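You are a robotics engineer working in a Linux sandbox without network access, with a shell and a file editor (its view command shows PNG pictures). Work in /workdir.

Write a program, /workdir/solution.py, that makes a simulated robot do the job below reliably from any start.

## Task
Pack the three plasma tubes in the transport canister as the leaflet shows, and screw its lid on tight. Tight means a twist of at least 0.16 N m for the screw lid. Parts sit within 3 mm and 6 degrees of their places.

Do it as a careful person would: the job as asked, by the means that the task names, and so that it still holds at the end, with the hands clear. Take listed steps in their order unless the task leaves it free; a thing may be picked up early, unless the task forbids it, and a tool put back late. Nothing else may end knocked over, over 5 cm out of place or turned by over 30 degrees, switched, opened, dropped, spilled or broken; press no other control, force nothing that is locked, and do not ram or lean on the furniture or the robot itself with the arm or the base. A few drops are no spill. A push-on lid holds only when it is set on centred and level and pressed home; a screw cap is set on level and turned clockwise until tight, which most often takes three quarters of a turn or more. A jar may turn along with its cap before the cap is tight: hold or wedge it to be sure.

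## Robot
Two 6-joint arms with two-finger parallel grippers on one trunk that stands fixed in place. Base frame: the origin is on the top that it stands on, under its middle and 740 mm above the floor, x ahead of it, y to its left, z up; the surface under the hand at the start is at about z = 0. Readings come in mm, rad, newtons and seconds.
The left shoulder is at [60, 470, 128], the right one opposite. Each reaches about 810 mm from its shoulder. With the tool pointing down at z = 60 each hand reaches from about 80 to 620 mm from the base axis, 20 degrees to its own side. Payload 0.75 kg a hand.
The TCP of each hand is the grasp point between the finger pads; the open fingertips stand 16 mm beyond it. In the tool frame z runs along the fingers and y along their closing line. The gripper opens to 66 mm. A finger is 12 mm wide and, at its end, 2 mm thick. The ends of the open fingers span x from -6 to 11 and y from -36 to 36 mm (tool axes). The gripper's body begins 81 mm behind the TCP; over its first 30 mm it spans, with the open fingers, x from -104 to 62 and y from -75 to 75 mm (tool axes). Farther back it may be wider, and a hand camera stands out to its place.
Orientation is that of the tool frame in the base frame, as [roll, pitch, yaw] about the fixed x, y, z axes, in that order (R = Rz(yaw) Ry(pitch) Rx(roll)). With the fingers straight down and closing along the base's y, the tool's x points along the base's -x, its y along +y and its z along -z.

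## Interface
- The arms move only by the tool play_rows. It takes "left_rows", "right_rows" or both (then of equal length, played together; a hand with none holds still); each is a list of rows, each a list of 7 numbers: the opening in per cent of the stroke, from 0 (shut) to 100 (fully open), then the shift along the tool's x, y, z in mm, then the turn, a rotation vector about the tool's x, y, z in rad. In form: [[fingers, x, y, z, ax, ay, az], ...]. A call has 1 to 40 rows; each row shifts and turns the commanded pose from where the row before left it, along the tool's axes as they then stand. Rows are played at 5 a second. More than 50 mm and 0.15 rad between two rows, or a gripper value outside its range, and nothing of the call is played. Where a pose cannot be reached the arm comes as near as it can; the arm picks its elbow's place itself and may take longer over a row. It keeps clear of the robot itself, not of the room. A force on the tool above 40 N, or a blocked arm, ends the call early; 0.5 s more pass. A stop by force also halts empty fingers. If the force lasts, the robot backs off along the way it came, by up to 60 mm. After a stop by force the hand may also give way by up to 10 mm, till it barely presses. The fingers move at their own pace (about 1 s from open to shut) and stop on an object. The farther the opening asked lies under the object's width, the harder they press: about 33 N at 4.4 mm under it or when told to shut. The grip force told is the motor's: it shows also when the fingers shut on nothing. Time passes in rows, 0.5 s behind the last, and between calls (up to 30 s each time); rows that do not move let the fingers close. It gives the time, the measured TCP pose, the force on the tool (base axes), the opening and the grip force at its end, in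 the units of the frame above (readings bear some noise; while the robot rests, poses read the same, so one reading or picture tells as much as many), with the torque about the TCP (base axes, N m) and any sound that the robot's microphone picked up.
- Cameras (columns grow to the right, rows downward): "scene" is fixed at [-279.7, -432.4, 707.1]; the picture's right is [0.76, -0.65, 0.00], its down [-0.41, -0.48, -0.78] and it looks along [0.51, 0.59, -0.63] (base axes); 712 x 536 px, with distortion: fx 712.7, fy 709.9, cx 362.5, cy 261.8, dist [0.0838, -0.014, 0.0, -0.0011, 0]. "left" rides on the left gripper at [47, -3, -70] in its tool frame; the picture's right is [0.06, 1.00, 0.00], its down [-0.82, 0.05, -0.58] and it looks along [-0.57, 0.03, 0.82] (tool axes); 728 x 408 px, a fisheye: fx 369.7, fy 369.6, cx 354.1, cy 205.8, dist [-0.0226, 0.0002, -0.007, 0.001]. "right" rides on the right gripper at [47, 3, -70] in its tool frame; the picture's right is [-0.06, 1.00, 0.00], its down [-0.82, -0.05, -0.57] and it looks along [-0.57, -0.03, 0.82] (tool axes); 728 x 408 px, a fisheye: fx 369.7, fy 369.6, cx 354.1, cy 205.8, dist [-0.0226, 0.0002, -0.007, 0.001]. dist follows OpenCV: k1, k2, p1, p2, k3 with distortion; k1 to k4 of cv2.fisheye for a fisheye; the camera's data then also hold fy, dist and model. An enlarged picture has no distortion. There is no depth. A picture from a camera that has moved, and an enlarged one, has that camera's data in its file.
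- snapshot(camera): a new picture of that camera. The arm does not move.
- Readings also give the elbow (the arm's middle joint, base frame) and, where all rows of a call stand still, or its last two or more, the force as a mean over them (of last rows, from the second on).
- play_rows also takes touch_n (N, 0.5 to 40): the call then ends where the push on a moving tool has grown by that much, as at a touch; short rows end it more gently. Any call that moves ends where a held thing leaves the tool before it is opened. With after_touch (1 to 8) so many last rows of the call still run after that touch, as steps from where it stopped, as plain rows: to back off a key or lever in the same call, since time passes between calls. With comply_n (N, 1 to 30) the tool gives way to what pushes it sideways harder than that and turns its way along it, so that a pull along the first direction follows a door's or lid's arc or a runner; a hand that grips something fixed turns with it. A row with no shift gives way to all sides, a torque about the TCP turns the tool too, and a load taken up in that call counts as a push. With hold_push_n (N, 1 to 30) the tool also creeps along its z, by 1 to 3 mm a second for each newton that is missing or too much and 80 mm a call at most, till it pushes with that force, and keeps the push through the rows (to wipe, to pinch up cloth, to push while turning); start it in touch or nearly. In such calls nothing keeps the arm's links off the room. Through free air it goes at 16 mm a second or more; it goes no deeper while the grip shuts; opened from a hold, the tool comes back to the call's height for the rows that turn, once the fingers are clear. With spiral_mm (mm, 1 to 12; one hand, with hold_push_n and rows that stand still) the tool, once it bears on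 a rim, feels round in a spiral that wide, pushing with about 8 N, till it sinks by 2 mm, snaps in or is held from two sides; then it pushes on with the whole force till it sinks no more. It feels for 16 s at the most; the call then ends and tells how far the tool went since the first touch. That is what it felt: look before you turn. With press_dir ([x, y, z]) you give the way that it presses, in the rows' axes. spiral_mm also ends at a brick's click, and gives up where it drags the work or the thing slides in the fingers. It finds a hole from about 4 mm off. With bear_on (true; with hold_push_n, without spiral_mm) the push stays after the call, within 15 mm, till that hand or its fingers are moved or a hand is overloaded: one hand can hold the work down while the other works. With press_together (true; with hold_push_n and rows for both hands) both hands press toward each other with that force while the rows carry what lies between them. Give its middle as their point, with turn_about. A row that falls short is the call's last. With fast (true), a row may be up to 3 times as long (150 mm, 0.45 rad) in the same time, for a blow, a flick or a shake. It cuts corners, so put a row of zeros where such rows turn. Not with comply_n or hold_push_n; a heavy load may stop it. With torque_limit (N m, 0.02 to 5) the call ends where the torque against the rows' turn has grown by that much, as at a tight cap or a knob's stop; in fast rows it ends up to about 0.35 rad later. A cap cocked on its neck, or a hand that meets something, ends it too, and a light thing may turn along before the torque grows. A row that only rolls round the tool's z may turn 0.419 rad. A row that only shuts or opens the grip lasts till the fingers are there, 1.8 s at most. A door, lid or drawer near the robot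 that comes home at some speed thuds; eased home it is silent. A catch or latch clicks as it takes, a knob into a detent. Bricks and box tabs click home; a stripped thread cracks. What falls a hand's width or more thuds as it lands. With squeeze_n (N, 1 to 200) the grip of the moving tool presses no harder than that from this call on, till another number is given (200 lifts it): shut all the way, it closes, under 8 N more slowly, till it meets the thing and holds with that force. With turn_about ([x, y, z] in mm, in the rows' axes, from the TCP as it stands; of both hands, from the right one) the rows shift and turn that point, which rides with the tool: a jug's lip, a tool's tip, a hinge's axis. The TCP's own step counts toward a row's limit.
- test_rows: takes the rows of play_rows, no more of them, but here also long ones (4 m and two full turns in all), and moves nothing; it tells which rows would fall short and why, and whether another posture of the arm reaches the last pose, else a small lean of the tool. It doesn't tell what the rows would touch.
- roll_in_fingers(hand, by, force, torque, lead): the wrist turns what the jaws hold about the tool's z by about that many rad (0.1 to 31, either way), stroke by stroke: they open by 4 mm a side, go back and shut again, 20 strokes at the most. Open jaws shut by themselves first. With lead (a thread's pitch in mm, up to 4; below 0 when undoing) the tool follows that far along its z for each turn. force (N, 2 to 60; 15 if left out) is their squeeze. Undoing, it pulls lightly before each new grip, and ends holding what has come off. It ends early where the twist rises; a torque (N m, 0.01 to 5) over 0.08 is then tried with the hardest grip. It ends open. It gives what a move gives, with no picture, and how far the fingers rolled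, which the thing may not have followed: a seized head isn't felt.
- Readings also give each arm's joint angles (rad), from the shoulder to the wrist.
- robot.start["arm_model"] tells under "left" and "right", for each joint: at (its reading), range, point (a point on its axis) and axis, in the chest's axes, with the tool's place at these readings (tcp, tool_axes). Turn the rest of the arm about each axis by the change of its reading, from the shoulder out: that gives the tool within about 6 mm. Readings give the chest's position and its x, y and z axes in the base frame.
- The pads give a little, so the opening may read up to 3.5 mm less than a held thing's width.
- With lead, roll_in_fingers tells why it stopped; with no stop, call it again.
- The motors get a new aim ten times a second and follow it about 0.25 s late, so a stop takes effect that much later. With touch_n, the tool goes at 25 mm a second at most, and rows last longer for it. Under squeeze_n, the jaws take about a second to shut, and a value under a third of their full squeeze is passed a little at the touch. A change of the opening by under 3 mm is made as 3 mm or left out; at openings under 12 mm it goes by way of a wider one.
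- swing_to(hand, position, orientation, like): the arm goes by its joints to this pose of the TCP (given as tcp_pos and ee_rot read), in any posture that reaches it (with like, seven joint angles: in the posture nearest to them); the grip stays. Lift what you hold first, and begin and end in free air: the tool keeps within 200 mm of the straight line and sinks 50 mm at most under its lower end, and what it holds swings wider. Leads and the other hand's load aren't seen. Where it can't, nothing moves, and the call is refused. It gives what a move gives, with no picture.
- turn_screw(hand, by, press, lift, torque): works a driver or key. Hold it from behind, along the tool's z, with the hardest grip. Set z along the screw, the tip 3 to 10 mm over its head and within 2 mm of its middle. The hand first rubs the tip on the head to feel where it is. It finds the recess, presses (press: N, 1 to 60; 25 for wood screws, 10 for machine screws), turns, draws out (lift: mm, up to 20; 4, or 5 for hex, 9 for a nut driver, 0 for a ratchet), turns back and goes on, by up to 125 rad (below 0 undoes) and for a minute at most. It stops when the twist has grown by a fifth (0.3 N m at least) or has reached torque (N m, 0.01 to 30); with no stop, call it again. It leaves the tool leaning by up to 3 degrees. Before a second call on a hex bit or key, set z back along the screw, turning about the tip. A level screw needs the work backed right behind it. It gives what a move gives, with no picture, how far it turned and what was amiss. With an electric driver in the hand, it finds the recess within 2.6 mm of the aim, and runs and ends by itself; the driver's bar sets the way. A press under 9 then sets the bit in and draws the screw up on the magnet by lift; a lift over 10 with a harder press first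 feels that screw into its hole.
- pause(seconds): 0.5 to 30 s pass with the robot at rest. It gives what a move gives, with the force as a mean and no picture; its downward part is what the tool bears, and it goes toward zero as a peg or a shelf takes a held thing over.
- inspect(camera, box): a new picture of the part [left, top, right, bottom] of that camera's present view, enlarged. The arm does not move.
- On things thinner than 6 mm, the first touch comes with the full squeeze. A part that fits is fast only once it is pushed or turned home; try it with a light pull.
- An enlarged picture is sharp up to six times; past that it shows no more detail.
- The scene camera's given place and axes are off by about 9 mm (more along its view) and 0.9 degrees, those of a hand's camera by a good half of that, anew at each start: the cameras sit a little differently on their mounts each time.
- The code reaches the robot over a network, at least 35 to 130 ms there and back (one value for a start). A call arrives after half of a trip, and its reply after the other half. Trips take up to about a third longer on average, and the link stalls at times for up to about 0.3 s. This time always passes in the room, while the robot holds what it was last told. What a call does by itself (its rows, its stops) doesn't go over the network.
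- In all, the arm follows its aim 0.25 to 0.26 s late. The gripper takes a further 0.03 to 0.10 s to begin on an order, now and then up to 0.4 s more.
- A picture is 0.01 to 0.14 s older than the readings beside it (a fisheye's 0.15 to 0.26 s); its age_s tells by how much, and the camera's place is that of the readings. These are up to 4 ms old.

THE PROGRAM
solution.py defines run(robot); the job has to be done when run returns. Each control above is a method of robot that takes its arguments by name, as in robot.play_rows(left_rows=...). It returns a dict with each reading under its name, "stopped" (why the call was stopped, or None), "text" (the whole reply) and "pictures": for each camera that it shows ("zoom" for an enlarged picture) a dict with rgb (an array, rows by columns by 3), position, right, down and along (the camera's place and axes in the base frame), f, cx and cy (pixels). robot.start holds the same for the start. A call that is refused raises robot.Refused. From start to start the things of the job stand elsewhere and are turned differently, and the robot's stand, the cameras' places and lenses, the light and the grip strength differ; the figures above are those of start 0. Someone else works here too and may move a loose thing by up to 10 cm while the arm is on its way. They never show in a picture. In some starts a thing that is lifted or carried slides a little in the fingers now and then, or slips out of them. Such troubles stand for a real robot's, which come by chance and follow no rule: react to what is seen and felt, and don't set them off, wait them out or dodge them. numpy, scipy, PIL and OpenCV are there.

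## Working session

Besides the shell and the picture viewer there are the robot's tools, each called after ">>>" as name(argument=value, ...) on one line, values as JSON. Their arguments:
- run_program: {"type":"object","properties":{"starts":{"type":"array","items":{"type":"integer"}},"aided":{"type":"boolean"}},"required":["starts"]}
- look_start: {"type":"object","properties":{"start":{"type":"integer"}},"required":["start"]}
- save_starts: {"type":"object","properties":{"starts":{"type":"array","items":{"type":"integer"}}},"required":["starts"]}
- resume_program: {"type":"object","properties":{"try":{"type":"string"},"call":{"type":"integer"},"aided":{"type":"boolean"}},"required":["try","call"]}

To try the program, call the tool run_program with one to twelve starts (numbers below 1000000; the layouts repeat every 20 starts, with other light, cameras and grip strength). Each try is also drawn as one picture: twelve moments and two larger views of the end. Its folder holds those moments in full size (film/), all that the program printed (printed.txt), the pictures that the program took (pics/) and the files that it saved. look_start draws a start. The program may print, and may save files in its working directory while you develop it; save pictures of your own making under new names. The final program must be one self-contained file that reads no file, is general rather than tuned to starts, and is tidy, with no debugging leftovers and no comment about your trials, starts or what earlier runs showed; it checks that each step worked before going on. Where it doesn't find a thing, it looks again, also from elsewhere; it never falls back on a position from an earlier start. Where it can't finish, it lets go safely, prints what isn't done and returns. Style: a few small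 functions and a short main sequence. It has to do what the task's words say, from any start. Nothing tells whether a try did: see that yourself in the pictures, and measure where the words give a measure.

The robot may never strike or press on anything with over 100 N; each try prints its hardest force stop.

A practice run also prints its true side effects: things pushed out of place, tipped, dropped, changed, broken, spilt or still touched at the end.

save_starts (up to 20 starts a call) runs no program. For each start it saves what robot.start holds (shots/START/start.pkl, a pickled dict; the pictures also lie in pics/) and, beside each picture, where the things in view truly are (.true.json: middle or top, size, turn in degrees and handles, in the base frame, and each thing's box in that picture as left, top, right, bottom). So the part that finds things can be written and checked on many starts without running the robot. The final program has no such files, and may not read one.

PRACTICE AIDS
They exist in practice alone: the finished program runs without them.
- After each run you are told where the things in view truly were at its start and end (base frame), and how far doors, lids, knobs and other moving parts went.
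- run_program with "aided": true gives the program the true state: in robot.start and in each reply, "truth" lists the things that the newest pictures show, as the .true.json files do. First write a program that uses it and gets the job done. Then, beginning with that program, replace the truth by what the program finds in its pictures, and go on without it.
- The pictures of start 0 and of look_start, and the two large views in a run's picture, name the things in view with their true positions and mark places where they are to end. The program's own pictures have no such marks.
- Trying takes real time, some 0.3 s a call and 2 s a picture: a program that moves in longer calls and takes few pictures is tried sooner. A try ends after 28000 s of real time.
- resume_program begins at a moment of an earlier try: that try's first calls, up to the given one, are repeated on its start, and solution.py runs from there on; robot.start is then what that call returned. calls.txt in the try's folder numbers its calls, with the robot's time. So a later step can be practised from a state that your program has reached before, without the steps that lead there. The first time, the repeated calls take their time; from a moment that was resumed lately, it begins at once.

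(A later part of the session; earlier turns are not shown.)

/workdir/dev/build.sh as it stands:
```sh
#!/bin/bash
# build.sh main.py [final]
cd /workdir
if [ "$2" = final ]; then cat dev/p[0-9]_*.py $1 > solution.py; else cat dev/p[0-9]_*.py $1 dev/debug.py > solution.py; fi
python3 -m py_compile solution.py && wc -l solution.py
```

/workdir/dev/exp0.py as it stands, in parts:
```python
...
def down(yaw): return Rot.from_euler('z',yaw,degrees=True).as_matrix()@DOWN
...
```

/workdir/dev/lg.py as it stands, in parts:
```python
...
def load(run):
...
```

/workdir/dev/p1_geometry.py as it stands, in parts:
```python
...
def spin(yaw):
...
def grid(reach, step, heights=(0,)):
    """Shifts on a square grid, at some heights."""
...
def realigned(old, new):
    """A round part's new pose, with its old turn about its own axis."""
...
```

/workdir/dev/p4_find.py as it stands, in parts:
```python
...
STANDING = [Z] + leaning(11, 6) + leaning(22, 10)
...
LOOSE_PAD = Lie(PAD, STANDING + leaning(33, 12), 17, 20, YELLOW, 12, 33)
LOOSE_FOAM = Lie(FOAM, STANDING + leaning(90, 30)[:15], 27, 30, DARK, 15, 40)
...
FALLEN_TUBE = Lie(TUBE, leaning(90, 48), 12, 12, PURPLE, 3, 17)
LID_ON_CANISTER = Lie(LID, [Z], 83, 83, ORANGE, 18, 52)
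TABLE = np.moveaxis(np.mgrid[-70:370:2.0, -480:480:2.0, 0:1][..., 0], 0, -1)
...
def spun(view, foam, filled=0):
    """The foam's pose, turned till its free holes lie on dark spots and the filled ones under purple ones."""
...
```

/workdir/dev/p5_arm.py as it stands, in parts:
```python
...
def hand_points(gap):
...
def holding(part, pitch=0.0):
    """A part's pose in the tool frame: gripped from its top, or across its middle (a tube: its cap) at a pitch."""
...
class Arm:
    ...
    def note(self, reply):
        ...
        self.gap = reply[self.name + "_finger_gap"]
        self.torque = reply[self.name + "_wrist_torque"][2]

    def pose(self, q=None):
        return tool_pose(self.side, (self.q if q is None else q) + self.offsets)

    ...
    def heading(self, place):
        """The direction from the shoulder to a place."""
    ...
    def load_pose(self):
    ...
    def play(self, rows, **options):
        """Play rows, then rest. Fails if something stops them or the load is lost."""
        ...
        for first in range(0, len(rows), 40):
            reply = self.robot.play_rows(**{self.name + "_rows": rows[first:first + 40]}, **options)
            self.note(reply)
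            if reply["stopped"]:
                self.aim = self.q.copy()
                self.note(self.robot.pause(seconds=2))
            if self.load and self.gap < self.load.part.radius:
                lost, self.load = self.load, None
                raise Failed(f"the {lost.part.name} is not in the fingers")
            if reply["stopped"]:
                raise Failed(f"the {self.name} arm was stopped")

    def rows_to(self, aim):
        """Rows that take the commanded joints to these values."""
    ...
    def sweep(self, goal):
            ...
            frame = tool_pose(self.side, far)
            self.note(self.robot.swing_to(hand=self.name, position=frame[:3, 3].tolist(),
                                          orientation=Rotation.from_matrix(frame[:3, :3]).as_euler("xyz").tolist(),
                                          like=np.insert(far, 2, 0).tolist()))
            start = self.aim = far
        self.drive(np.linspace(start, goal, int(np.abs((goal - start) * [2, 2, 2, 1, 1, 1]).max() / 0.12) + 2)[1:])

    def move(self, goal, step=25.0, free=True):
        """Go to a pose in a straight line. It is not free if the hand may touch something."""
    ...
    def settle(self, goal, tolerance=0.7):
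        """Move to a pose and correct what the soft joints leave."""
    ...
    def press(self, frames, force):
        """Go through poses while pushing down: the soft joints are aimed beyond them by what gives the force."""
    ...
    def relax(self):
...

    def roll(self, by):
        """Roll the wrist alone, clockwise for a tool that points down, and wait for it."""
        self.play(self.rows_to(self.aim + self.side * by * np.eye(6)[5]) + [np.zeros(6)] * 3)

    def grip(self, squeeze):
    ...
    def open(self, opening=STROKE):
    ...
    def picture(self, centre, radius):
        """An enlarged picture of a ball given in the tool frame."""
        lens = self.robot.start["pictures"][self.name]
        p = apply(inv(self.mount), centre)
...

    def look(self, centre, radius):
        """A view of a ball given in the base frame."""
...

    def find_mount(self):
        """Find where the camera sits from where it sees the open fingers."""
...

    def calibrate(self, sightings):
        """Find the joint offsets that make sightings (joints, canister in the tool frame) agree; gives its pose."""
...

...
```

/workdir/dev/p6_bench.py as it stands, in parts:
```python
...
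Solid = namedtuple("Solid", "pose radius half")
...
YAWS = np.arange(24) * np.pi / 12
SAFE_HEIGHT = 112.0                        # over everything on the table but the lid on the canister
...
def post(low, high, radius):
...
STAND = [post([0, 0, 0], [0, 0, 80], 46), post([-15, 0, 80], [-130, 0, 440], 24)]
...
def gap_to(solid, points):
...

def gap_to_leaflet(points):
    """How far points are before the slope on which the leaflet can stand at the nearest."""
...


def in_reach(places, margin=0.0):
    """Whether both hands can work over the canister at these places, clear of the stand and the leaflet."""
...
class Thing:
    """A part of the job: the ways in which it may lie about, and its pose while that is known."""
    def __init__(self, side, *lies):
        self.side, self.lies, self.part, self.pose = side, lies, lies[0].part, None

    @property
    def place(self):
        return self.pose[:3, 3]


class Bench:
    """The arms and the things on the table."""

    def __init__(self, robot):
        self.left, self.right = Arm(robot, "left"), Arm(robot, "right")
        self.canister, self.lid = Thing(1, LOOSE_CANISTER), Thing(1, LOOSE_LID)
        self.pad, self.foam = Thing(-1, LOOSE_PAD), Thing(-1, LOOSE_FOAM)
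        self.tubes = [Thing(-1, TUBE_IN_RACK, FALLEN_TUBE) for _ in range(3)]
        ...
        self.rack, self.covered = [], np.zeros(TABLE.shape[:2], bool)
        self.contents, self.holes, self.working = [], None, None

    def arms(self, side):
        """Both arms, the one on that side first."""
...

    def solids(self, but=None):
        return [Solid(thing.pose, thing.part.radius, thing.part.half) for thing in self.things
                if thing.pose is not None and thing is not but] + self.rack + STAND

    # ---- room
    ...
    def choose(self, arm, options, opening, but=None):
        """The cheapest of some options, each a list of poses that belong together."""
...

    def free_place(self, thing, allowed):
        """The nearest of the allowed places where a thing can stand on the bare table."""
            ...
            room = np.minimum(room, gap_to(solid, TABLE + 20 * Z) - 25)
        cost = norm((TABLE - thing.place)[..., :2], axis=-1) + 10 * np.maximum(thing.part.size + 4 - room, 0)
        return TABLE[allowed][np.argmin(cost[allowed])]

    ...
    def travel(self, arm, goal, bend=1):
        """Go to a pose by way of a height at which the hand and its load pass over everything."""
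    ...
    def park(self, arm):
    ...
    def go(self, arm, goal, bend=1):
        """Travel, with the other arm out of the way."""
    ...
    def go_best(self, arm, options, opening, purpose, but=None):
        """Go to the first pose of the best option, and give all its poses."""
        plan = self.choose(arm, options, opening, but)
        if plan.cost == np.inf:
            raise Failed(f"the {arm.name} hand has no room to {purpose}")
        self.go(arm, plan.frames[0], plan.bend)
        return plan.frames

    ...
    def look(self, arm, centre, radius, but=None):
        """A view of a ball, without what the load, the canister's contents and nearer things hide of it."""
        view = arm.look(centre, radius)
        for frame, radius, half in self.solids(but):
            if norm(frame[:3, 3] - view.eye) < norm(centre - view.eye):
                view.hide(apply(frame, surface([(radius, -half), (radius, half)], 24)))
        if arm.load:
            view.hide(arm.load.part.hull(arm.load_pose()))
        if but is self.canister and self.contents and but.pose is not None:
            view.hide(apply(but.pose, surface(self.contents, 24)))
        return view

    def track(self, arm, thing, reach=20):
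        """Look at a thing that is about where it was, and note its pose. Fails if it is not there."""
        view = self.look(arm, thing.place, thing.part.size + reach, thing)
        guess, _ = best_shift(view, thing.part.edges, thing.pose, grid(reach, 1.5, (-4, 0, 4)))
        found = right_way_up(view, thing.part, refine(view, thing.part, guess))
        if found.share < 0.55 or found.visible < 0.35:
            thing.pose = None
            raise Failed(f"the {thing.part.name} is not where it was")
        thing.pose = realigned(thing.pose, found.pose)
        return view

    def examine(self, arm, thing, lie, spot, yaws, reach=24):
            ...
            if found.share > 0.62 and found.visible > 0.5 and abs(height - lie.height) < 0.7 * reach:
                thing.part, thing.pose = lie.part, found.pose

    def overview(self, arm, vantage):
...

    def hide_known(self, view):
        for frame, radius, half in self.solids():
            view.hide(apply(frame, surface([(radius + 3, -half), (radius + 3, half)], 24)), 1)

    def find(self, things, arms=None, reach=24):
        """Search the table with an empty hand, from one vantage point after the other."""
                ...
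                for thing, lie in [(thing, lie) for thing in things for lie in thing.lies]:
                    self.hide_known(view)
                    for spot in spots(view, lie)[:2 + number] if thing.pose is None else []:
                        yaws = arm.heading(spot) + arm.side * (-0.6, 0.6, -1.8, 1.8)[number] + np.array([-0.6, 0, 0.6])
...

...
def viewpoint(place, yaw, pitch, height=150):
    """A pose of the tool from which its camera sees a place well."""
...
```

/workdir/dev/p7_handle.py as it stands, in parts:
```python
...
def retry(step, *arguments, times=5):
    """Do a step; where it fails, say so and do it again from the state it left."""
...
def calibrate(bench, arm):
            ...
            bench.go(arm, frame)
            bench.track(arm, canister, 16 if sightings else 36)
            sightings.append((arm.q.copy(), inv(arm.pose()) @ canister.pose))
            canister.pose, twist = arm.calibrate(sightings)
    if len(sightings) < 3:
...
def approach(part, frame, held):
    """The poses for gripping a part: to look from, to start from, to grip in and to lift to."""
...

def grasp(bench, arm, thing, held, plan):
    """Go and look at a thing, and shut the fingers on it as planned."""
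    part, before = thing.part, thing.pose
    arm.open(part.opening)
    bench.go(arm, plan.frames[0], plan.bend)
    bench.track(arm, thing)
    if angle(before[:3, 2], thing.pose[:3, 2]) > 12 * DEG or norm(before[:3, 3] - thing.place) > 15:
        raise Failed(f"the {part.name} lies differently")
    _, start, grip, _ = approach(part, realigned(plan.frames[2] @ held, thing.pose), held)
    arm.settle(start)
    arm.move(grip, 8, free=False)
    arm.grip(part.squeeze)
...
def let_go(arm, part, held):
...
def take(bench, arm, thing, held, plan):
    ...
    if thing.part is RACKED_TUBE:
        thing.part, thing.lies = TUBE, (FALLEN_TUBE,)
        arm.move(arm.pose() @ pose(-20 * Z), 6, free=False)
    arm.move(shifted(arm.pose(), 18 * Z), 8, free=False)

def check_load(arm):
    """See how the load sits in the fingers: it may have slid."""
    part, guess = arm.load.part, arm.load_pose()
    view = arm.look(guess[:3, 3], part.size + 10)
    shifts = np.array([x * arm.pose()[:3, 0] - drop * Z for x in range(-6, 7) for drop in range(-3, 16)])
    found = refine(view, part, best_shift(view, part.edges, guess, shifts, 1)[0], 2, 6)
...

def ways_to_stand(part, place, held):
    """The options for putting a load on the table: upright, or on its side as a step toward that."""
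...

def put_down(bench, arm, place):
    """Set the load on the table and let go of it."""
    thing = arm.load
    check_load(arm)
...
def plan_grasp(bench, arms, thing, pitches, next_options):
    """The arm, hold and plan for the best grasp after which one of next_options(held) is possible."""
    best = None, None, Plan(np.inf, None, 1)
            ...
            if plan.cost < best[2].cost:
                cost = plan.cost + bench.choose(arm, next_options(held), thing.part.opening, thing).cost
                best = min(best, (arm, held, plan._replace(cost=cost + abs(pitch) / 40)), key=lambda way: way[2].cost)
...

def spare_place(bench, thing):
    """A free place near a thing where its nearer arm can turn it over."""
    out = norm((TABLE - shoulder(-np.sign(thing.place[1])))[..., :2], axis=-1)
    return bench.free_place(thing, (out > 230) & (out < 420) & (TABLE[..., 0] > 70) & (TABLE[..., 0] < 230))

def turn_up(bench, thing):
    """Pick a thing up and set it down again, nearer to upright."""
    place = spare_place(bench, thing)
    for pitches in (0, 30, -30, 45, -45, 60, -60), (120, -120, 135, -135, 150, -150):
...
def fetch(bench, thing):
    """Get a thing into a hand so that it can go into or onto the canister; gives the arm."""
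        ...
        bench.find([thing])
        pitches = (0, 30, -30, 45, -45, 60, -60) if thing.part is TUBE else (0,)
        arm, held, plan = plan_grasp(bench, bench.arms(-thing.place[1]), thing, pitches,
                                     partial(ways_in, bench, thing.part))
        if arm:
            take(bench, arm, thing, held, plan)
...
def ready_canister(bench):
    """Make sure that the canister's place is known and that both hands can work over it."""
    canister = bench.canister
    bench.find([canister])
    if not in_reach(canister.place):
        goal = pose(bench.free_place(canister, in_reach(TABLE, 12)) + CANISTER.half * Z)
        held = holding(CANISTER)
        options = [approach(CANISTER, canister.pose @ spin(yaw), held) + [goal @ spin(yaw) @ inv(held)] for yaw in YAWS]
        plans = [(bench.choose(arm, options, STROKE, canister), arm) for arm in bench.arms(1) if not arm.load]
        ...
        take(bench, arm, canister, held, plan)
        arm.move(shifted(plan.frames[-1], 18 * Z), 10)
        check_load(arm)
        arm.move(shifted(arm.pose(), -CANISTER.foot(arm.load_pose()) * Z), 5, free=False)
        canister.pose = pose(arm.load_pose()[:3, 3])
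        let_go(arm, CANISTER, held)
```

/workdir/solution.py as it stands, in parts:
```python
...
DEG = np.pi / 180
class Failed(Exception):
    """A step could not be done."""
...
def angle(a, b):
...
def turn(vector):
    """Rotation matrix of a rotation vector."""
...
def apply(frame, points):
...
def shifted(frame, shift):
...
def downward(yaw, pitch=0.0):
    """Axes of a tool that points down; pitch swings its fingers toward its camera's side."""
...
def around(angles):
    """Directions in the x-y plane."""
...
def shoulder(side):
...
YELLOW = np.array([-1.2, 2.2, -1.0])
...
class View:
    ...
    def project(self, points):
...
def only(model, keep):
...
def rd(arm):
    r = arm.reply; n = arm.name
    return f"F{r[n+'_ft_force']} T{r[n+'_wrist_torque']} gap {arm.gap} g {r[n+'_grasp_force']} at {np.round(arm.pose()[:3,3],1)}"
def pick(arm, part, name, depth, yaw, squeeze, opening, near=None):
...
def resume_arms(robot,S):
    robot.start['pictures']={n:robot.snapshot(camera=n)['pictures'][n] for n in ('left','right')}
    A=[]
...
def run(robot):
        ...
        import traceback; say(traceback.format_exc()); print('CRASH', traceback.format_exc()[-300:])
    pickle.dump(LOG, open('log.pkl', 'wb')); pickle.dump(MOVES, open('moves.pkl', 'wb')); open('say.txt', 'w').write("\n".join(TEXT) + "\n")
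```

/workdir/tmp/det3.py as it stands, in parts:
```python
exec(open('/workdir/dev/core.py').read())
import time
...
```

```bash
cd /workdir && python3 - <<'E'
def sub(p,*pairs):
    s=open(p).read()
    for a,b in zip(pairs[::2],pairs[1::2]):
        assert s.count(a)==1,(p,a,s.count(a))
        s=s.replace(a,b)
    open(p,'w').write(s)
open('dev/sub.py','w').write('''def sub(p,*pairs):
    p='/workdir/dev/'+p; s=open(p).read()
    for a,b in zip(pairs[::2],pairs[1::2]):
        assert s.count(a)==1,(p,a,s.count(a))
        s=s.replace(a,b)
    open(p,'w').write(s)
''')
sub('dev/p5_arm.py',
'''            reply = self.robot.play_rows(**{self.name + "_rows": rows[first:first + 40]}, **options)
            self.note(reply)
            if reply["stopped"]:
                self.aim = self.q.copy()
                self.note(self.robot.pause(seconds=2))
''','''            stopped = self.call(self.robot.play_rows, **{self.name + "_rows": rows[first:first + 40]}, **options)
            if stopped:
                self.aim = self.q.copy()
                self.call(self.robot.pause, seconds=2)
''',
'''                lost, self.load = self.load, None
                raise Failed(f"the {lost.part.name} is not in the fingers")
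            if reply["stopped"]:
''','''                lost, self.load = self.load, None
                raise Failed(f"the {lost.part.name} has left the fingers")
            if stopped:
''',
'''    def pose(self, q=None):''','''    def call(self, control, **arguments):
        """Use a control of the robot and note its readings; gives the reason if it was stopped."""
        try:
            reply = control(**arguments)
        except self.robot.Refused as refusal:
            raise Failed(f"the {self.name} arm refused: {refusal}") from None
        self.note(reply)
        return reply["stopped"]

    def pose(self, q=None):''',
'''            self.note(self.robot.swing_to(hand=self.name, position=frame[:3, 3].tolist(),
                                          orientation=Rotation.from_matrix(frame[:3, :3]).as_euler("xyz").tolist(),
                                          like=np.insert(far, 2, 0).tolist()))
''','''            self.call(self.robot.swing_to, hand=self.name, position=frame[:3, 3].tolist(),
                      orientation=Rotation.from_matrix(frame[:3, :3]).as_euler("xyz").tolist(),
                      like=np.insert(far, 2, 0).tolist())
''',
'''    def roll(self, by):
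        """Roll the wrist alone, clockwise for a tool that points down, and wait for it."""
        self.play(self.rows_to(self.aim + self.side * by * np.eye(6)[5]) + [np.zeros(6)] * 3)
''','''    def roll_to(self, joint):
        """Roll the wrist alone, and wait for it."""
        self.play(self.rows_to(np.r_[self.aim[:5], joint]) + [np.zeros(6)] * 3)
''')
sub('dev/p4_find.py','''LID_ON_CANISTER =''','''PAD_ON_RIM = LOOSE_PAD._replace(height=66, level=70)
FOAM_ON_RIM = LOOSE_FOAM._replace(axes=STANDING, height=84, level=87)
LID_ON_CANISTER =''')
sub('dev/p6_bench.py',
'''        self.side, self.lies, self.part, self.pose = side, lies, lies[0].part, None

''','''        self.side, self.lies, self.lie, self.pose = side, lies, lies[0], None

    @property
    def part(self):
        return self.lie.part

''',
'''        return self.pose[:3, 3]

''','''        return self.pose[:3, 3]

    def note(self, frame):
        """Note a pose that was seen; what can only stand upright is taken to do so."""
        patch = self.part.patch * Z
        self.pose = pose(apply(frame, patch) - patch) if len(self.lie.axes) == 1 else frame

''',
'''Thing(-1, LOOSE_PAD), Thing(-1, LOOSE_FOAM)''','''Thing(-1, LOOSE_PAD), Thing(-1, LOOSE_FOAM)''',
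'''        self.contents, self.holes, self.working = [], None, None
''','''        self.packed, self.holes = [], pose()
''',
'''    def solids(self, but=None):
        return [Solid(thing.pose, thing.part.radius, thing.part.half) for thing in self.things
                if thing.pose is not None and thing is not but] + self.rack + STAND
''','''    def filled(self):
        """How many of the foam's holes hold a tube."""
        return sum(tube in self.packed for tube in self.tubes)

    def contents(self):
        """What stands out of the canister."""
        if self.foam not in self.packed or self.canister.pose is None:
            return []
        rim = self.canister.place + CANISTER.half * Z
        return [post(rim, rim + 8 * Z, 22.5)] + [post(rim, rim + 39 * Z, 20)] * (self.filled() > 0)

    def solids(self, but=None):
        """What is in the way, apart from a thing that is being dealt with."""
        mates = [self.canister, self.lid] if but is self.lid and but.lie is LID_ON_CANISTER else [but]
        things = [Solid(thing.pose, thing.part.radius, thing.part.half) for thing in self.things
                  if thing.pose is not None and thing not in mates]
        return things + self.contents() * (self.canister not in mates) + self.rack + STAND
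''',
'''        for frame, radius, half in self.solids(but):
            if norm(frame[:3, 3] - view.eye) < norm(centre - view.eye):
                view.hide(apply(frame, surface([(radius, -half), (radius, half)], 24)))
        if arm.load:
            view.hide(arm.load.part.hull(arm.load_pose()))
        if but is self.canister and self.contents and but.pose is not None:
            view.hide(apply(but.pose, surface(self.contents, 24)))
        return view
''','''        for solid in self.solids(but):
            if norm((solid.pose[:3, 3] - view.eye)[:2]) < norm((centre - view.eye)[:2]) and gap_to(solid, centre) > 15:
                view.hide(corners(solid))
        if arm.load:
            view.hide(arm.load.part.hull(arm.load_pose()))
        return view
''',
'''        """A view of a ball, without what the load, the canister's contents and nearer things hide of it."""''','''        """A view of a ball, without what the load and nearer things hide of it."""''',
'''        guess, _ = best_shift(view, thing.part.edges, thing.pose, grid(reach, 1.5, (-4, 0, 4)))
        found''','''        guess, _ = best_shift(view, thing.part.edges, thing.pose, grid(reach, 1.5, (-4, 0, 4)))
        if thing is self.canister:
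            for solid in self.contents():
                view.hide(corners(solid) + guess[:3, 3] - thing.place)
        found''',
'''        thing.pose = realigned(thing.pose, found.pose)
        return view
''','''        thing.note(found.pose)
        return found.pose
''',
'''                thing.part, thing.pose = lie.part, found.pose
''','''                thing.lie = lie
                thing.note(found.pose)
''',
'''    def hide_known(self, view):
        for frame, radius, half in self.solids():
            view.hide(apply(frame, surface([(radius + 3, -half), (radius + 3, half)], 24)), 1)
''','''    def hide_known(self, view, but=None):
        for solid in self.solids(but):
            if solid not in self.rack or but not in self.tubes:
                view.hide(corners(solid), 2)
''',
'''                    self.hide_known(view)
''','''                    self.hide_known(view, thing)
''',
'''def gap_to_leaflet''','''def corners(solid):
    return apply(solid.pose, surface([(solid.radius, -solid.half), (solid.radius, solid.half)], 24))


def gap_to_leaflet''')
s=open('dev/p6_bench.py').read()
s=s.replace('''    def hide_known(self, view, but=None):
        for solid in self.solids(but):
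            if solid not in self.rack or but not in self.tubes:
                view.hide(corners(solid), 2)
''','''    def hide_known(self, view):
        for solid in self.solids():
            if solid.pose[2, 3] + solid.half > 40 or solid.radius != 25:
                view.hide(corners(solid), 2)
''').replace("self.hide_known(view, thing)","self.hide_known(view)")
s=s.replace('''        for solid in self.solids():
            if solid.pose[2, 3] + solid.half > 40 or solid.radius != 25:
                view.hide(corners(solid), 2)
''','''        for solid in self.solids(rack=False):
            view.hide(corners(solid), 2)
''').replace("def solids(self, but=None):","def solids(self, but=None, rack=True):").replace("+ self.rack + STAND","+ self.rack * rack + STAND")
open('dev/p6_bench.py','w').write(s)
sub('dev/p7_handle.py',
'''            bench.track(arm, canister, 16 if sightings else 36)
            sightings.append((arm.q.copy(), inv(arm.pose()) @ canister.pose))
''','''            sightings.append((arm.q.copy(), inv(arm.pose()) @ bench.track(arm, canister, 16 if sightings else 36)))
''',
'''def grasp(bench, arm, thing, held, plan):
    """Go and look at a thing, and shut the fingers on it as planned."""
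    part, before = thing.part, thing.pose
    arm.open(part.opening)
    bench.go(arm, plan.frames[0], plan.bend)
    bench.track(arm, thing)
''','''def grasp(bench, arm, thing, held, plan):
    arm.open(thing.part.opening)
    bench.go(arm, plan.frames[0], plan.bend)
    close_on(bench, arm, thing, held, plan)


def close_on(bench, arm, thing, held, plan):
    """Look at a thing once more, and shut the fingers on it."""
    part, before = thing.part, thing.pose
    bench.track(arm, thing)
''',
'''        thing.part, thing.lies = TUBE, (FALLEN_TUBE,)
''','''        thing.lie, thing.lies = FALLEN_TUBE, (FALLEN_TUBE,)
''',
'''def ways_to_stand(part, place, held):''','''def ways_to_stand(part, place, arm, held):''',
'''    check_load(arm)
    above, *_ = bench.go_best(arm, ways_to_stand(thing.part, place, arm.held), thing.part.opening, "put its load down")
''','''    options = ways_to_stand(thing.part, place, arm, arm.held)
    bench.go_best(arm, options, thing.part.opening, f"put the {thing.part.name} down")
''',
"next_options(held) is","next_options(arm, held) is",
"bench.choose(arm, next_options(held),","bench.choose(arm, next_options(arm, held),",
'''        pitches = (0, 30, -30, 45, -45, 60, -60) if thing.part is TUBE else (0,)
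        arm, held, plan = plan_grasp(bench, bench.arms(-thing.place[1]), thing, pitches,
                                     partial(ways_in, bench, thing.part))
''','''        pitches = (30, -30, 45, -45, 60, -60) if thing.part is TUBE else (0,)
        arm, held, plan = plan_grasp(bench, bench.arms(-thing.place[1]), thing, pitches,
                                     partial(ways_in, bench, thing))
''',
'''        if plan.cost == np.inf:
            raise Failed("no hand can move the canister")
''','''        if plan.cost == np.inf:
            return
''',
'''    """Make sure that the canister's place is known and that both hands can work over it."""''','''    """Make sure that the canister's place is known, and move it to where both hands can work over it."""''',
'''    canister = bench.canister
    bench.find([canister])
''','''    canister = bench.canister
    for arm in bench.arms(1):
        if arm.load is canister:
            stand(arm)
    bench.find([canister])
''',
'''        arm.move(shifted(plan.frames[-1], 18 * Z), 10)
        check_load(arm)
        arm.move(shifted(arm.pose(), -CANISTER.foot(arm.load_pose()) * Z), 5, free=False)
        canister.pose = pose(arm.load_pose()[:3, 3])
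        let_go(arm, CANISTER, held)
''','''        arm.move(shifted(plan.frames[-1], 18 * Z), 10)
        stand(arm)
''',
'''    check_load(arm)
    arm.move(shifted(arm.pose(), -thing.part.foot(arm.load_pose()) * Z), 5, free=False)
    thing.pose = arm.load_pose()
    let_go(arm, thing.part, arm.held)
''','''    stand(arm)
''',
'''def put_down(bench, arm, place):
    """Set the load on the table and let go of it."""
''','''def stand(arm):
    """Lower the load onto the table and let go of it."""
    thing = arm.load
    check_load(arm)
    arm.move(shifted(arm.pose(), -thing.part.foot(arm.load_pose()) * Z), 5, free=False)
    thing.note(arm.load_pose())
    let_go(arm, thing.part, arm.held)


def put_down(bench, arm, place):
''')
E
cat > dev/p8_pack.py <<'E'
# ---------------------------------------------------------------- packing

HOMES = {PAD.name: PAD_HOME, FOAM.name: FOAM_HOME, TUBE.name: TUBE_HOME}
WOUND_BACK = 2.6                           # the wrist's roll at the start of a stroke on the lid


def inside(bench, thing, height):
    """The point at a height over the canister's foot, on the line along which a thing goes in."""
    point = bench.canister.place + (height - CANISTER.half) * Z
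    if thing in bench.tubes:
        point += apply(bench.holes, HOLES[bench.filled() - (thing in bench.packed)]) * [1, 1, 0]
    return point


def entry_height(bench, thing):
    return FOAM_HOME + FOAM.half if thing in bench.tubes else 2 * CANISTER.half


def ways_in(bench, thing, arm, held):
    """The options for bringing a thing in: the poses to look at the canister from, and at the entry."""
    part, height, yaws = thing.part, entry_height(bench, thing), YAWS
    middle = inside(bench, thing, height + part.half)
    if thing in bench.tubes:                # the fingers pass the other tubes if they close along the ring of holes
        yaws = np.arctan2(*(bench.canister.place - middle)[1::-1]) + np.array([0, np.pi])
    if thing is bench.lid:
        yaws = [arm.heading(middle) + WOUND_BACK]
    frames = [pose(middle, turn(Z * yaw)) @ inv(held) for yaw in yaws]
    return [[frame @ pose([10, side * (2 * part.radius + 45), (SAFE_HEIGHT + 2 - height) / frame[2, 2]]), frame]
            for frame in frames for side in (1, -1)]


def see_holes(bench, arm):
    """Find how the foam in the canister is turned; gives the view."""
    foam = shifted(bench.holes, inside(bench, bench.foam, FOAM_HOME))
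    view = bench.look(arm, inside(bench, bench.foam, 85), 45, bench.canister)
    bench.holes = pose(axes=spun(view, foam, bench.filled())[:3, :3])
    return view


def bring_over(bench, arm):
    """Bring the load to just over its entry, by what the camera sees of it and of the canister.

    Gives the tool's pose as a function of the height of the load's foot.
    """
    thing, holes = arm.load, bench.holes
    options = ways_in(bench, thing, arm, arm.held)
    _, frame = bench.go_best(arm, options, arm.gap, f"bring the {thing.part.name} in", bench.canister)
    axes = (frame @ arm.held)[:3, :3]
    if not check_load(arm):
        raise Failed(f"the {thing.part.name} is not seen in the fingers")
    bench.track(arm, bench.canister)
    if thing in bench.tubes:
        see_holes(bench, arm)
        if angle(holes[:3, 0], bench.holes[:3, 0]) > 15 * DEG:
            raise Failed("the foam insert has turned")

    def at(foot):
        return pose(inside(bench, thing, foot + thing.part.half), axes) @ inv(arm.held)
    entry = entry_height(bench, thing)
    arm.move(at(SAFE_HEIGHT - 3))
    arm.move(at(entry + 14))
    arm.settle(at(entry + 4))
    return at


def lower(arm, goal):
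    """Lower the load; if it catches on the way, lift it again."""
    start = arm.pose()
    arm.move(goal, 4, free=False)
    if (arm.pose() - goal)[2, 3] > 3:
        arm.move(shifted(start, 10 * Z), 8, free=False)
        raise Failed(f"the {arm.load.part.name} caught on the way in")


def insert(bench, arm):
    """Put the load in as deep as the fingers can go, and let it slide the rest of the way."""
    thing, at = arm.load, bring_over(bench, arm)
    lowest = TUBE_HOME + TUBE.half - 1 if thing in bench.tubes else 2 * CANISTER.half + 1.5
    tips = apply(at(0), hand_points(arm.gap))[:, 2].min() - inside(bench, thing, 0)[2]
    lower(arm, at(max(lowest - tips, HOMES[thing.part.name] - thing.part.half)))
    let_go(arm, thing.part, arm.held)
    bench.packed.append(thing)


def pad_excess(bench, arm):
    """How far over its place the pad's yellow ends on the canister's far wall; None if there is none."""
    view = bench.look(arm, bench.canister.place, 55, bench.canister)
    away = np.arctan2(*(bench.canister.place - view.eye)[1::-1]) + np.linspace(-0.5, 0.5, 9)
    heights = np.arange(10, 80.0)
    wall = np.array([inside(bench, bench.pad, height) + 23 * around(away) for height in heights])
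    yellow = np.median(np.nan_to_num(view.tint_at(wall, YELLOW)), 1)
    fall = yellow[:-6] - yellow[6:]
    return heights[np.argmax(fall)] + 3 - PAD_HOME - PAD.half if fall.max() > 0.15 else None


def top_excess(bench, arm, thing):
    """How far over its place the foam or the last tube stands; None if it is not there."""
    view, part = see_holes(bench, arm), thing.part
    guess = pose(inside(bench, thing, HOMES[part.name]))

    def top(eye):
        model = outline(eye, part.profile, part.tint, 90)
        return only(model, model.points[:, 2] > 22)
    best, score = best_shift(view, top, guess, np.outer(np.arange(-5, 45, 0.5), Z), 1.2)
    return (fit(view, top, best, 0.5, 0.5).pose - guess)[2, 3] if score > 0.3 else None


def excess(bench, thing):
    """Look into the canister: how far over its place does a thing stand?"""
    bench.find([bench.canister])
    arm = bench.arms(thing.side)[0]
    arm.open()
    place = inside(bench, thing, 45 if thing is bench.pad else 75)
    yaws = arm.heading(place) + np.arange(-2, 2.1, 0.5)
    options = [[viewpoint(place, yaw, 0.1 if thing is bench.pad else -0.45)] for yaw in yaws]
    bench.go_best(arm, options, STROKE, "look into the canister")
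    bench.track(arm, bench.canister)
    return pad_excess(bench, arm) if thing is bench.pad else top_excess(bench, arm, thing)


def push_home(bench, thing, high):
    """Push a thing that stands too high down with the shut fingers, gently and while it gives way."""
    arm = bench.arms(thing.side)[0]
    top = inside(bench, thing, HOMES[thing.part.name] + thing.part.half + high + TIP)
    frames = [pose(top, downward(yaw)) @ pose(-PAD_X * X) for yaw in YAWS]
    arm.grip(5)
    bench.go_best(arm, [[shifted(frame, 12 * Z), frame] for frame in frames], 0, "push", bench.canister)
    start = arm.pose()
    for depth in np.arange(12, high + 20, 8):
        goal = shifted(start, -min(depth, high + 12) * Z)
        arm.move(goal, 4, free=False)
        if (arm.pose() - goal)[2, 3] > 5:
            break
    arm.move(start, free=False)


def pack(bench, thing):
    """Put a thing in the canister, and see that it sits in its place."""
    if thing not in bench.packed:
        ready_canister(bench)
        insert(bench, fetch(bench, thing))
    high = excess(bench, thing)
    if high is None or high > 40:
        bench.packed.remove(thing)
        thing.lies += {PAD.name: (PAD_ON_RIM,), FOAM.name: (FOAM_ON_RIM,)}.get(thing.part.name, ())
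        raise Failed(f"the {thing.part.name} is not in the canister")
    if high > 2.5 and thing is not bench.pad:     # the foam will push the pad down
        push_home(bench, thing, high)
        raise Failed(f"the {thing.part.name} stood {high:.0f} mm too high")


# ---------------------------------------------------------------- the lid

def stroke(bench, arm, held, middle, sweep):
    """Turn the lid clockwise while pressing it down, and let go of it."""
    axes = realigned(arm.pose() @ held, pose())[:3, :3]
    try:
        arm.press([pose(middle - THREAD * a * Z, turn(-Z * a) @ axes) @ inv(held)
                   for a in np.linspace(0, sweep, int(sweep / 0.12))], 12)
    finally:
        bench.lid.note(arm.pose() @ held)
        arm.relax()
        let_go(arm, LID, held)


def set_lid_on(bench):
    """Set the lid on the canister, and start it on its thread."""
    lid = bench.lid
    if lid.lie is not LID_ON_CANISTER:
        ready_canister(bench)
        arm = fetch(bench, lid)
        lower(arm, bring_over(bench, arm)(LID_SET_ON - LID.half + 1))
        lid.lie, lid.lies = LID_ON_CANISTER, (LID_ON_CANISTER,)
        stroke(bench, arm, arm.held, inside(bench, lid, LID_SET_ON), 5.4)


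def screw_on(bench, sweep):
    """Take a new grip on the lid with the wrist wound back, and turn it further."""
    lid, held = bench.lid, holding(LID)
    bench.find([lid])
    for arm in bench.arms(1):
        frames = approach(LID, lid.pose @ spin(arm.heading(lid.place) + min(WOUND_BACK, sweep / 2)), held)
        plan = bench.choose(arm, [frames[:3]], STROKE, lid)
        if plan.cost < np.inf:
            grasp(bench, arm, lid, held, plan)
            return stroke(bench, arm, held, lid.place, sweep)
    raise Failed("no hand gets at the lid on the canister")


def side_hold(lid, yaw):
    """The poses for holding the canister from the side, under the lid's rim: to look from, start from and grip in."""
    axes = downward(yaw, -57 * DEG)
    grip = pose(lid.place + (18 - LID_HOME) * Z, axes) @ pose([-PAD_X, 0, -10])
    return [shifted(grip @ pose(-55 * Z), 30 * Z), grip @ pose(-40 * Z), grip]


def plan_tightening(bench, held):
    """The best way for one hand to hold the canister while the other twists the lid from above."""
    lid, ways = bench.lid, []
    for holder, twister in bench.arms(1), bench.arms(-1):
        for yaw in holder.heading(lid.place) + np.linspace(-0.9, 0.9, 13):
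            hold = bench.choose(holder, [side_hold(lid, yaw)], STROKE, lid)
            twist = bench.choose(twister, [approach(LID, lid.pose @ spin(yaw - np.pi), held)[:3]], STROKE, lid)
            ways.append((hold.cost + twist.cost + 2 * abs(yaw - holder.heading(lid.place)), holder, hold, twister, twist, yaw))
    cost, *way = min(ways, key=lambda way: way[0])
    if cost == np.inf:
        raise Failed("there is no room to hold the canister")
    return way


def twist_tight(arm):
    """Turn the gripped lid in short strokes till the wrist's torque shows that it is tight; gives that torque."""
    steps = arm.aim[5] + arm.side * np.linspace(-0.125, 0.125, 9)
    arm.open()
    arm.roll_to(steps[0] - 0.05 * arm.side)
    arm.roll_to(steps[0])
    idle, peaks = arm.torque, []
    while len(peaks) < 60:
        arm.grip(LID.squeeze)
        peaks.append(0)
        for joint in steps[1:]:
            arm.roll_to(joint)
            peaks[-1] = max(peaks[-1], arm.torque - idle)
            if peaks[-1] > TIGHT:
                break
        arm.roll_to(arm.q[5])
        arm.open()
        if peaks[-1] > TIGHT or sum(peak > 0.7 * TIGHT for peak in peaks) > 3:     # or the fingers slip
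            return peaks[-1]
        arm.roll_to(steps[0])
    raise Failed("the lid does not get tight")


TIGHT = 0.36                               # N m: twice what is asked, to be safe from the wrist's friction


def tighten(bench):
    """Hold the canister with one hand and twist the lid tight with the other."""
    lid, held = bench.lid, holding(LID._replace(depth=14))
    bench.find([lid])
    holder, hold, twister, twist, yaw = plan_tightening(bench, held)
    aside = shifted(twist.frames[0], 90 * around(yaw))
    holder.open()
    twister.open()
    bench.go(holder, hold.frames[0], hold.bend)
    bench.track(holder, lid)
    _, start, grip = side_hold(lid, yaw)
    holder.settle(start)
    try:
        holder.move(grip, 8, free=False)
        holder.grip(LID.squeeze)
        if holder.gap < 1.7 * CANISTER.radius:
            raise Failed("the fingers missed the canister")
        holder.press([holder.pose()], 3)
        bench.travel(twister, aside, twist.bend)
        try:
            twister.move(twist.frames[0])
            close_on(bench, twister, lid, held, twist)
            return twist_tight(twister)
        finally:
            let_go(twister, LID, held)
            twister.move(aside)
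            bench.park(twister)
    finally:
        holder.relax()
        holder.open()
        holder.move(start, 12, free=False)
        holder.move(hold.frames[0])


def check_lid(bench):
    """See that the lid sits level and all the way down."""
    lid, arm = bench.lid, bench.right
    bench.find([lid])
    options = [[viewpoint(lid.place, arm.heading(lid.place) + yaw, -0.4)] for yaw in np.arange(-1, 1.1, 0.5)]
    bench.go_best(arm, options, STROKE, "look at the lid")
    seen = bench.track(arm, lid)
    if seen[2, 3] > LID_HOME + 4 or angle(seen[:3, 2], Z) > 5 * DEG:
        raise Failed("the lid is not screwed down level")


def clear_hands(bench):
    """Put down whatever is still held, and take both hands away."""
    for arm in bench.arms(-1):
        if arm.load:
            put_down(bench, arm, spare_place(bench, arm.load, arm.load_pose()[:3, 3]))
        arm.open()
        bench.park(arm)


E
cat > dev/main.py <<'E'
# ---------------------------------------------------------------- the job

def run(robot):
    bench = Bench(robot)
    steps = [("find the parts", survey),
             ("put the pad in", pack, bench.pad),
             ("put the foam insert in", pack, bench.foam),
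             *((f"put tube {number} in", pack, tube) for number, tube in enumerate(bench.tubes, 1)),
             ("set the lid on", set_lid_on),
             ("screw the lid further", screw_on, 5.4),
             ("screw the lid down", screw_on, 2.4),
             ("tighten the lid", tighten),
             ("check the lid", check_lid)]
    try:
        while steps:
            _, step, *arguments = steps[0]
            retry(step, bench, *arguments)
            steps.pop(0)
        print("The canister is packed and its lid is tight.")
    except Failed as problem:
        print(f"Stopped: {problem}. Not done: " + "; ".join(step[0] for step in steps) + ".")
    try:
        retry(clear_hands, bench)
    except Failed as problem:
        print(f"The hands are not clear: {problem}.")
E
python3 - <<'E'
import sys; sys.path.insert(0,'/workdir/dev')
from sub import sub
sub('p6_bench.py','def free_place(self, thing, allowed):','def free_place(self, thing, near, allowed):','norm((TABLE - thing.place)[..., :2], axis=-1) + 10','norm((TABLE - near)[..., :2], axis=-1) + 10')
sub('p7_handle.py','def spare_place(bench, thing):','def spare_place(bench, thing, near):','shoulder(-np.sign(thing.place[1]))','shoulder(-np.sign(near[1]))',
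'bench.free_place(thing, (out > 230)','bench.free_place(thing, near, (out > 230)','place = spare_place(bench, thing)','place = spare_place(bench, thing, thing.place)',
'bench.free_place(canister, in_reach(TABLE, 12))','bench.free_place(canister, canister.place, in_reach(TABLE, 12))',
'A free place near a thing where its nearer arm can turn it over.','A free place near another where the nearer arm can turn a thing over.')
E
cat > dev/debug.py <<'E'


# ---- development logging
import pickle, time
np.set_printoptions(precision=2, suppress=True, linewidth=200)
LOG, TEXT, STATE, MOVES = [], [], {'n': 0}, []
def say(*a):
    TEXT.append(f"[{STATE['n']} p{len(LOG)-1} t{STATE.get('t',0):.0f}] " + " ".join(f"{x:.2f}" if isinstance(x, (float, np.floating)) else str(x) for x in a))
_print = print
def print(*a):
    say('PRINT', *a); _print(*a)
class Spy:
    def __init__(s, robot):
        s._r, s.start, s.Refused = robot, robot.start, robot.Refused
        STATE['truth'] = robot.start.get('truth')
    def __getattr__(s, name):
        def call(**kw):
            STATE['n'] += 1
            r = getattr(s._r, name)(**kw)
            if r.get('truth') and r.get('pictures'): STATE['truth'] = r['truth']
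            if 'time_s' in r: STATE['read'] = {k: v for k, v in r.items() if k not in ('pictures', 'truth')}; STATE['t'] = r['time_s']
            if r.get('stopped'): say('STOPPED', name, r['stopped'][:200])
            snd = [l[:160] for l in r['text'].split('\n') if l.strip() and not l.startswith(('left', 'right', 'time_s', 'chest', 'stop')) and name not in ('inspect', 'snapshot')]
            if snd and name != 'swing_to': say('TEXT', snd)
            if name in ('inspect', 'snapshot'):
                p = dict(list(r['pictures'].values())[0]); p['jpg'] = cv2.imencode('.jpg', p.pop('rgb')[:, :, ::-1], [1, 95, cv2.IMWRITE_JPEG_SAMPLING_FACTOR, cv2.IMWRITE_JPEG_SAMPLING_FACTOR_444])[1].tobytes()
                LOG.append(dict(n=STATE['n'], cam=kw['camera'], pic=p, truth=r.get('truth'), read=STATE.get('read'), fits=[], step=STATE.get('step')))
            return r
        return call
def fp(T): return 'None' if T is None else f"{np.round(T[:3,3],1)} ax{np.round(T[:3,2],2)}"
def tru(name, near=None):
    T = [t for t in STATE['truth'] or [] if name.split()[0] in t['name'] and 'board' not in t['name'] and 'leaflet' not in t['name']]
    if near is not None: T.sort(key=lambda t: np.linalg.norm(np.array(t['centre'][:2]) - near[:2]))
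    return f"T{T[0]['centre']} t{T[0]['tilt']} y{T[0]['yaw']}" if T else ''
def wrap(owner, name, after=None, before=None):
    old = getattr(owner, name) if owner else globals()[name]
    def new(*a, **k):
        if before: before(*a, **k)
        r = old(*a, **k)
        if after: after(r, *a, **k)
        return r
    setattr(owner, name, new) if owner else globals().__setitem__(name, new)
def _looked(v, self, *a):
    v.entry = LOG[-1]; v.entry['view'] = dict(eye=v.eye, axes=v.axes)
    LOG[-1].update(tool=self.pose(), mount=self.mount.copy(), gap=self.gap, q=self.q.copy(), offsets=self.offsets.copy(), args=a)
wrap(Arm, 'look', _looked)
def _fitted(r, view, model, *a, **k):
    e = getattr(view, 'entry', LOG[-1])
    e['fits'].append((view.project(apply(r.pose, model(apply(inv(r.pose), view.eye)).points)).astype(np.float32), r.share))
    e['hidden'] = np.packbits(view.hidden[::4, ::4]); STATE['fit'] = r
wrap(None, 'fit', _fitted)
def _rwu(r, view, part, found):
    getattr(view, 'entry', LOG[-1])['fits'].append((view.project(apply(r.pose, part.edges(apply(inv(r.pose), view.eye)).points)).astype(np.float32), r.share))
    say('  see', part.name, fp(r.pose), r.share, r.visible, 'FLIP' * (r is not found), tru(part.name, r.pose[:3, 3]))
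wrap(None, 'right_way_up', _rwu)
wrap(Arm, 'find_mount', lambda r, a: say('mount', a.name, STATE['fit'].share))
wrap(None, 'calibrate', lambda r, b, a: say('calib', a.name, a.offsets / DEG, b.canister.place))
wrap(None, 'check_load', lambda r, a: say('  load', fp(a.held), STATE['fit'].share, STATE['fit'].visible, 'gap', a.gap))
wrap(None, 'close_on', lambda r, b, a, t, h, p: say('  gripped', a.name, t.part.name, 'gap', a.gap, 'cost', p.cost, 'bend', p.bend, 'off', (inv(t.pose) @ a.pose() @ h)[:3, 3], 'q', a.q))
wrap(None, 'lower', lambda r, a, g: say('  lowered', (a.pose() - g)[:3, 3], STATE['read'][a.name + '_ft_force']), lambda a, g: say('  hover', (a.pose() - g)[:3, 3]))
wrap(None, 'excess', lambda r, b, t: say('  excess', t.part.name, r, tru(t.part.name, inside(b, t, 50))))
wrap(None, 'see_holes', lambda r, b, a: say('  holes', np.degrees(np.arctan2(b.holes[1, 0], b.holes[0, 0]))))
wrap(None, 'stand', lambda r, a: say('  stood'))
wrap(None, 'pry', lambda r, a: say('  pried'))
wrap(None, 'plan_tightening', lambda r, *a: say('  tightening', r[0].name, r[1].cost, r[1].bend, r[3].cost, r[4] - r[0].heading(a[0].lid.place)))
wrap(None, 'twist_tight', lambda r, a: say('  twist', r, STATE.pop('tz')))
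wrap(Arm, 'roll_to', lambda r, a, j: STATE.setdefault('tz', []).append(a.torque))
def _step(step, *a, **k):
    STATE['step'] = step.__name__; say('STEP', *(x.part.name for x in a if isinstance(x, Thing)), *[n for n, f in globals().items() if f is step][:1])
wrap(None, 'retry', None, _step)
def _played(r, self, rows, **k):
    n = self.name; R = STATE['read']
    MOVES.append(dict(n=STATE['n'], arm=n, aim=self.aim.copy(), q=self.q.copy(), at=self.pose()[:3, 3], F=R[n+'_ft_force'], T=R[n+'_wrist_torque'], gap=self.gap))
wrap(Arm, 'play', _played)
_run = run
def run(robot):
    t0 = time.time()
    try:
        _run(Spy(robot))
    except Exception:
        import traceback; say(traceback.format_exc()); _print('CRASH', traceback.format_exc()[-400:])
    say('END real', time.time() - t0)
    pickle.dump(LOG, open('log.pkl', 'wb')); pickle.dump(MOVES, open('moves.pkl', 'wb')); open('say.txt', 'w').write("\n".join(TEXT) + "\n")
E
dev/build.sh dev/main.py; python3 -m pyflakes solution.py 2>&1 | head
```

```text
1564 solution.py
python3.13: No module named pyflakes
```

>>> run_program(starts=[36], aided=true)

```text
start 36: the program ran to its end; ended at 201 s after 131 calls; force stops 0; side effects: none; picture: runs/024_start36/film.png
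truly, at the start (base frame, mm): transport canister middle [140.0, 2.0, 31.0], turned -104.0 degrees; absorbent pad middle [85.0, 229.0, 18.0], turned -82.0 degrees; foam insert middle [269.0, 235.0, 25.0], turned -66.0 degrees; plasma tube middle [95.0, 160.0, 51.0], turned -82.0 degrees; plasma tube middle [135.0, 165.0, 51.0], turned -82.0 degrees; plasma tube middle [174.0, 171.0, 51.0], turned -82.0 degrees; screw lid middle [89.0, -220.0, 41.0], turned -30.0 degrees; canister leaflet middle [383.0, -36.0, 133.0], turned -96.0 degrees; tube board middle [124.0, 204.0, 19.0], turned -82.0 degrees; lid board middle [114.0, -198.0, 7.0], turned -76.0 degrees
truly, at the end (base frame, mm): transport canister middle [140.0, 2.0, 31.0], turned -104.0 degrees; absorbent pad middle [140.0, 2.0, 12.0], turned -68.0 degrees; foam insert middle [184.0, 82.0, 25.0], turned -61.0 degrees; plasma tube middle [95.0, 160.0, 51.0], turned -82.0 degrees; plasma tube middle [135.0, 165.0, 51.0], turned -82.0 degrees; plasma tube middle [174.0, 171.0, 51.0], turned -82.0 degrees; screw lid middle [89.0, -220.0, 41.0], turned -30.0 degrees; lid board middle [114.0, -198.0, 7.0], turned -76.0 degrees; tube board middle [124.0, 204.0, 19.0], turned -82.0 degrees; canister leaflet middle [383.0, -36.0, 133.0], turned -96.0 degrees
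the foam insert is not seen in the fingers; trying again
the foam insert is not seen in the fingers; trying again
the foam insert is not seen in the fingers; trying again
the foam insert is not seen in the fingers; trying again
Stopped: the foam insert is not seen in the fingers. Not done: put the foam insert in; put tube 1 in; put tube 2 in; put tube 3 in; set the lid on; screw the lid further; screw the lid down; tighten the lid; check the lid.
```

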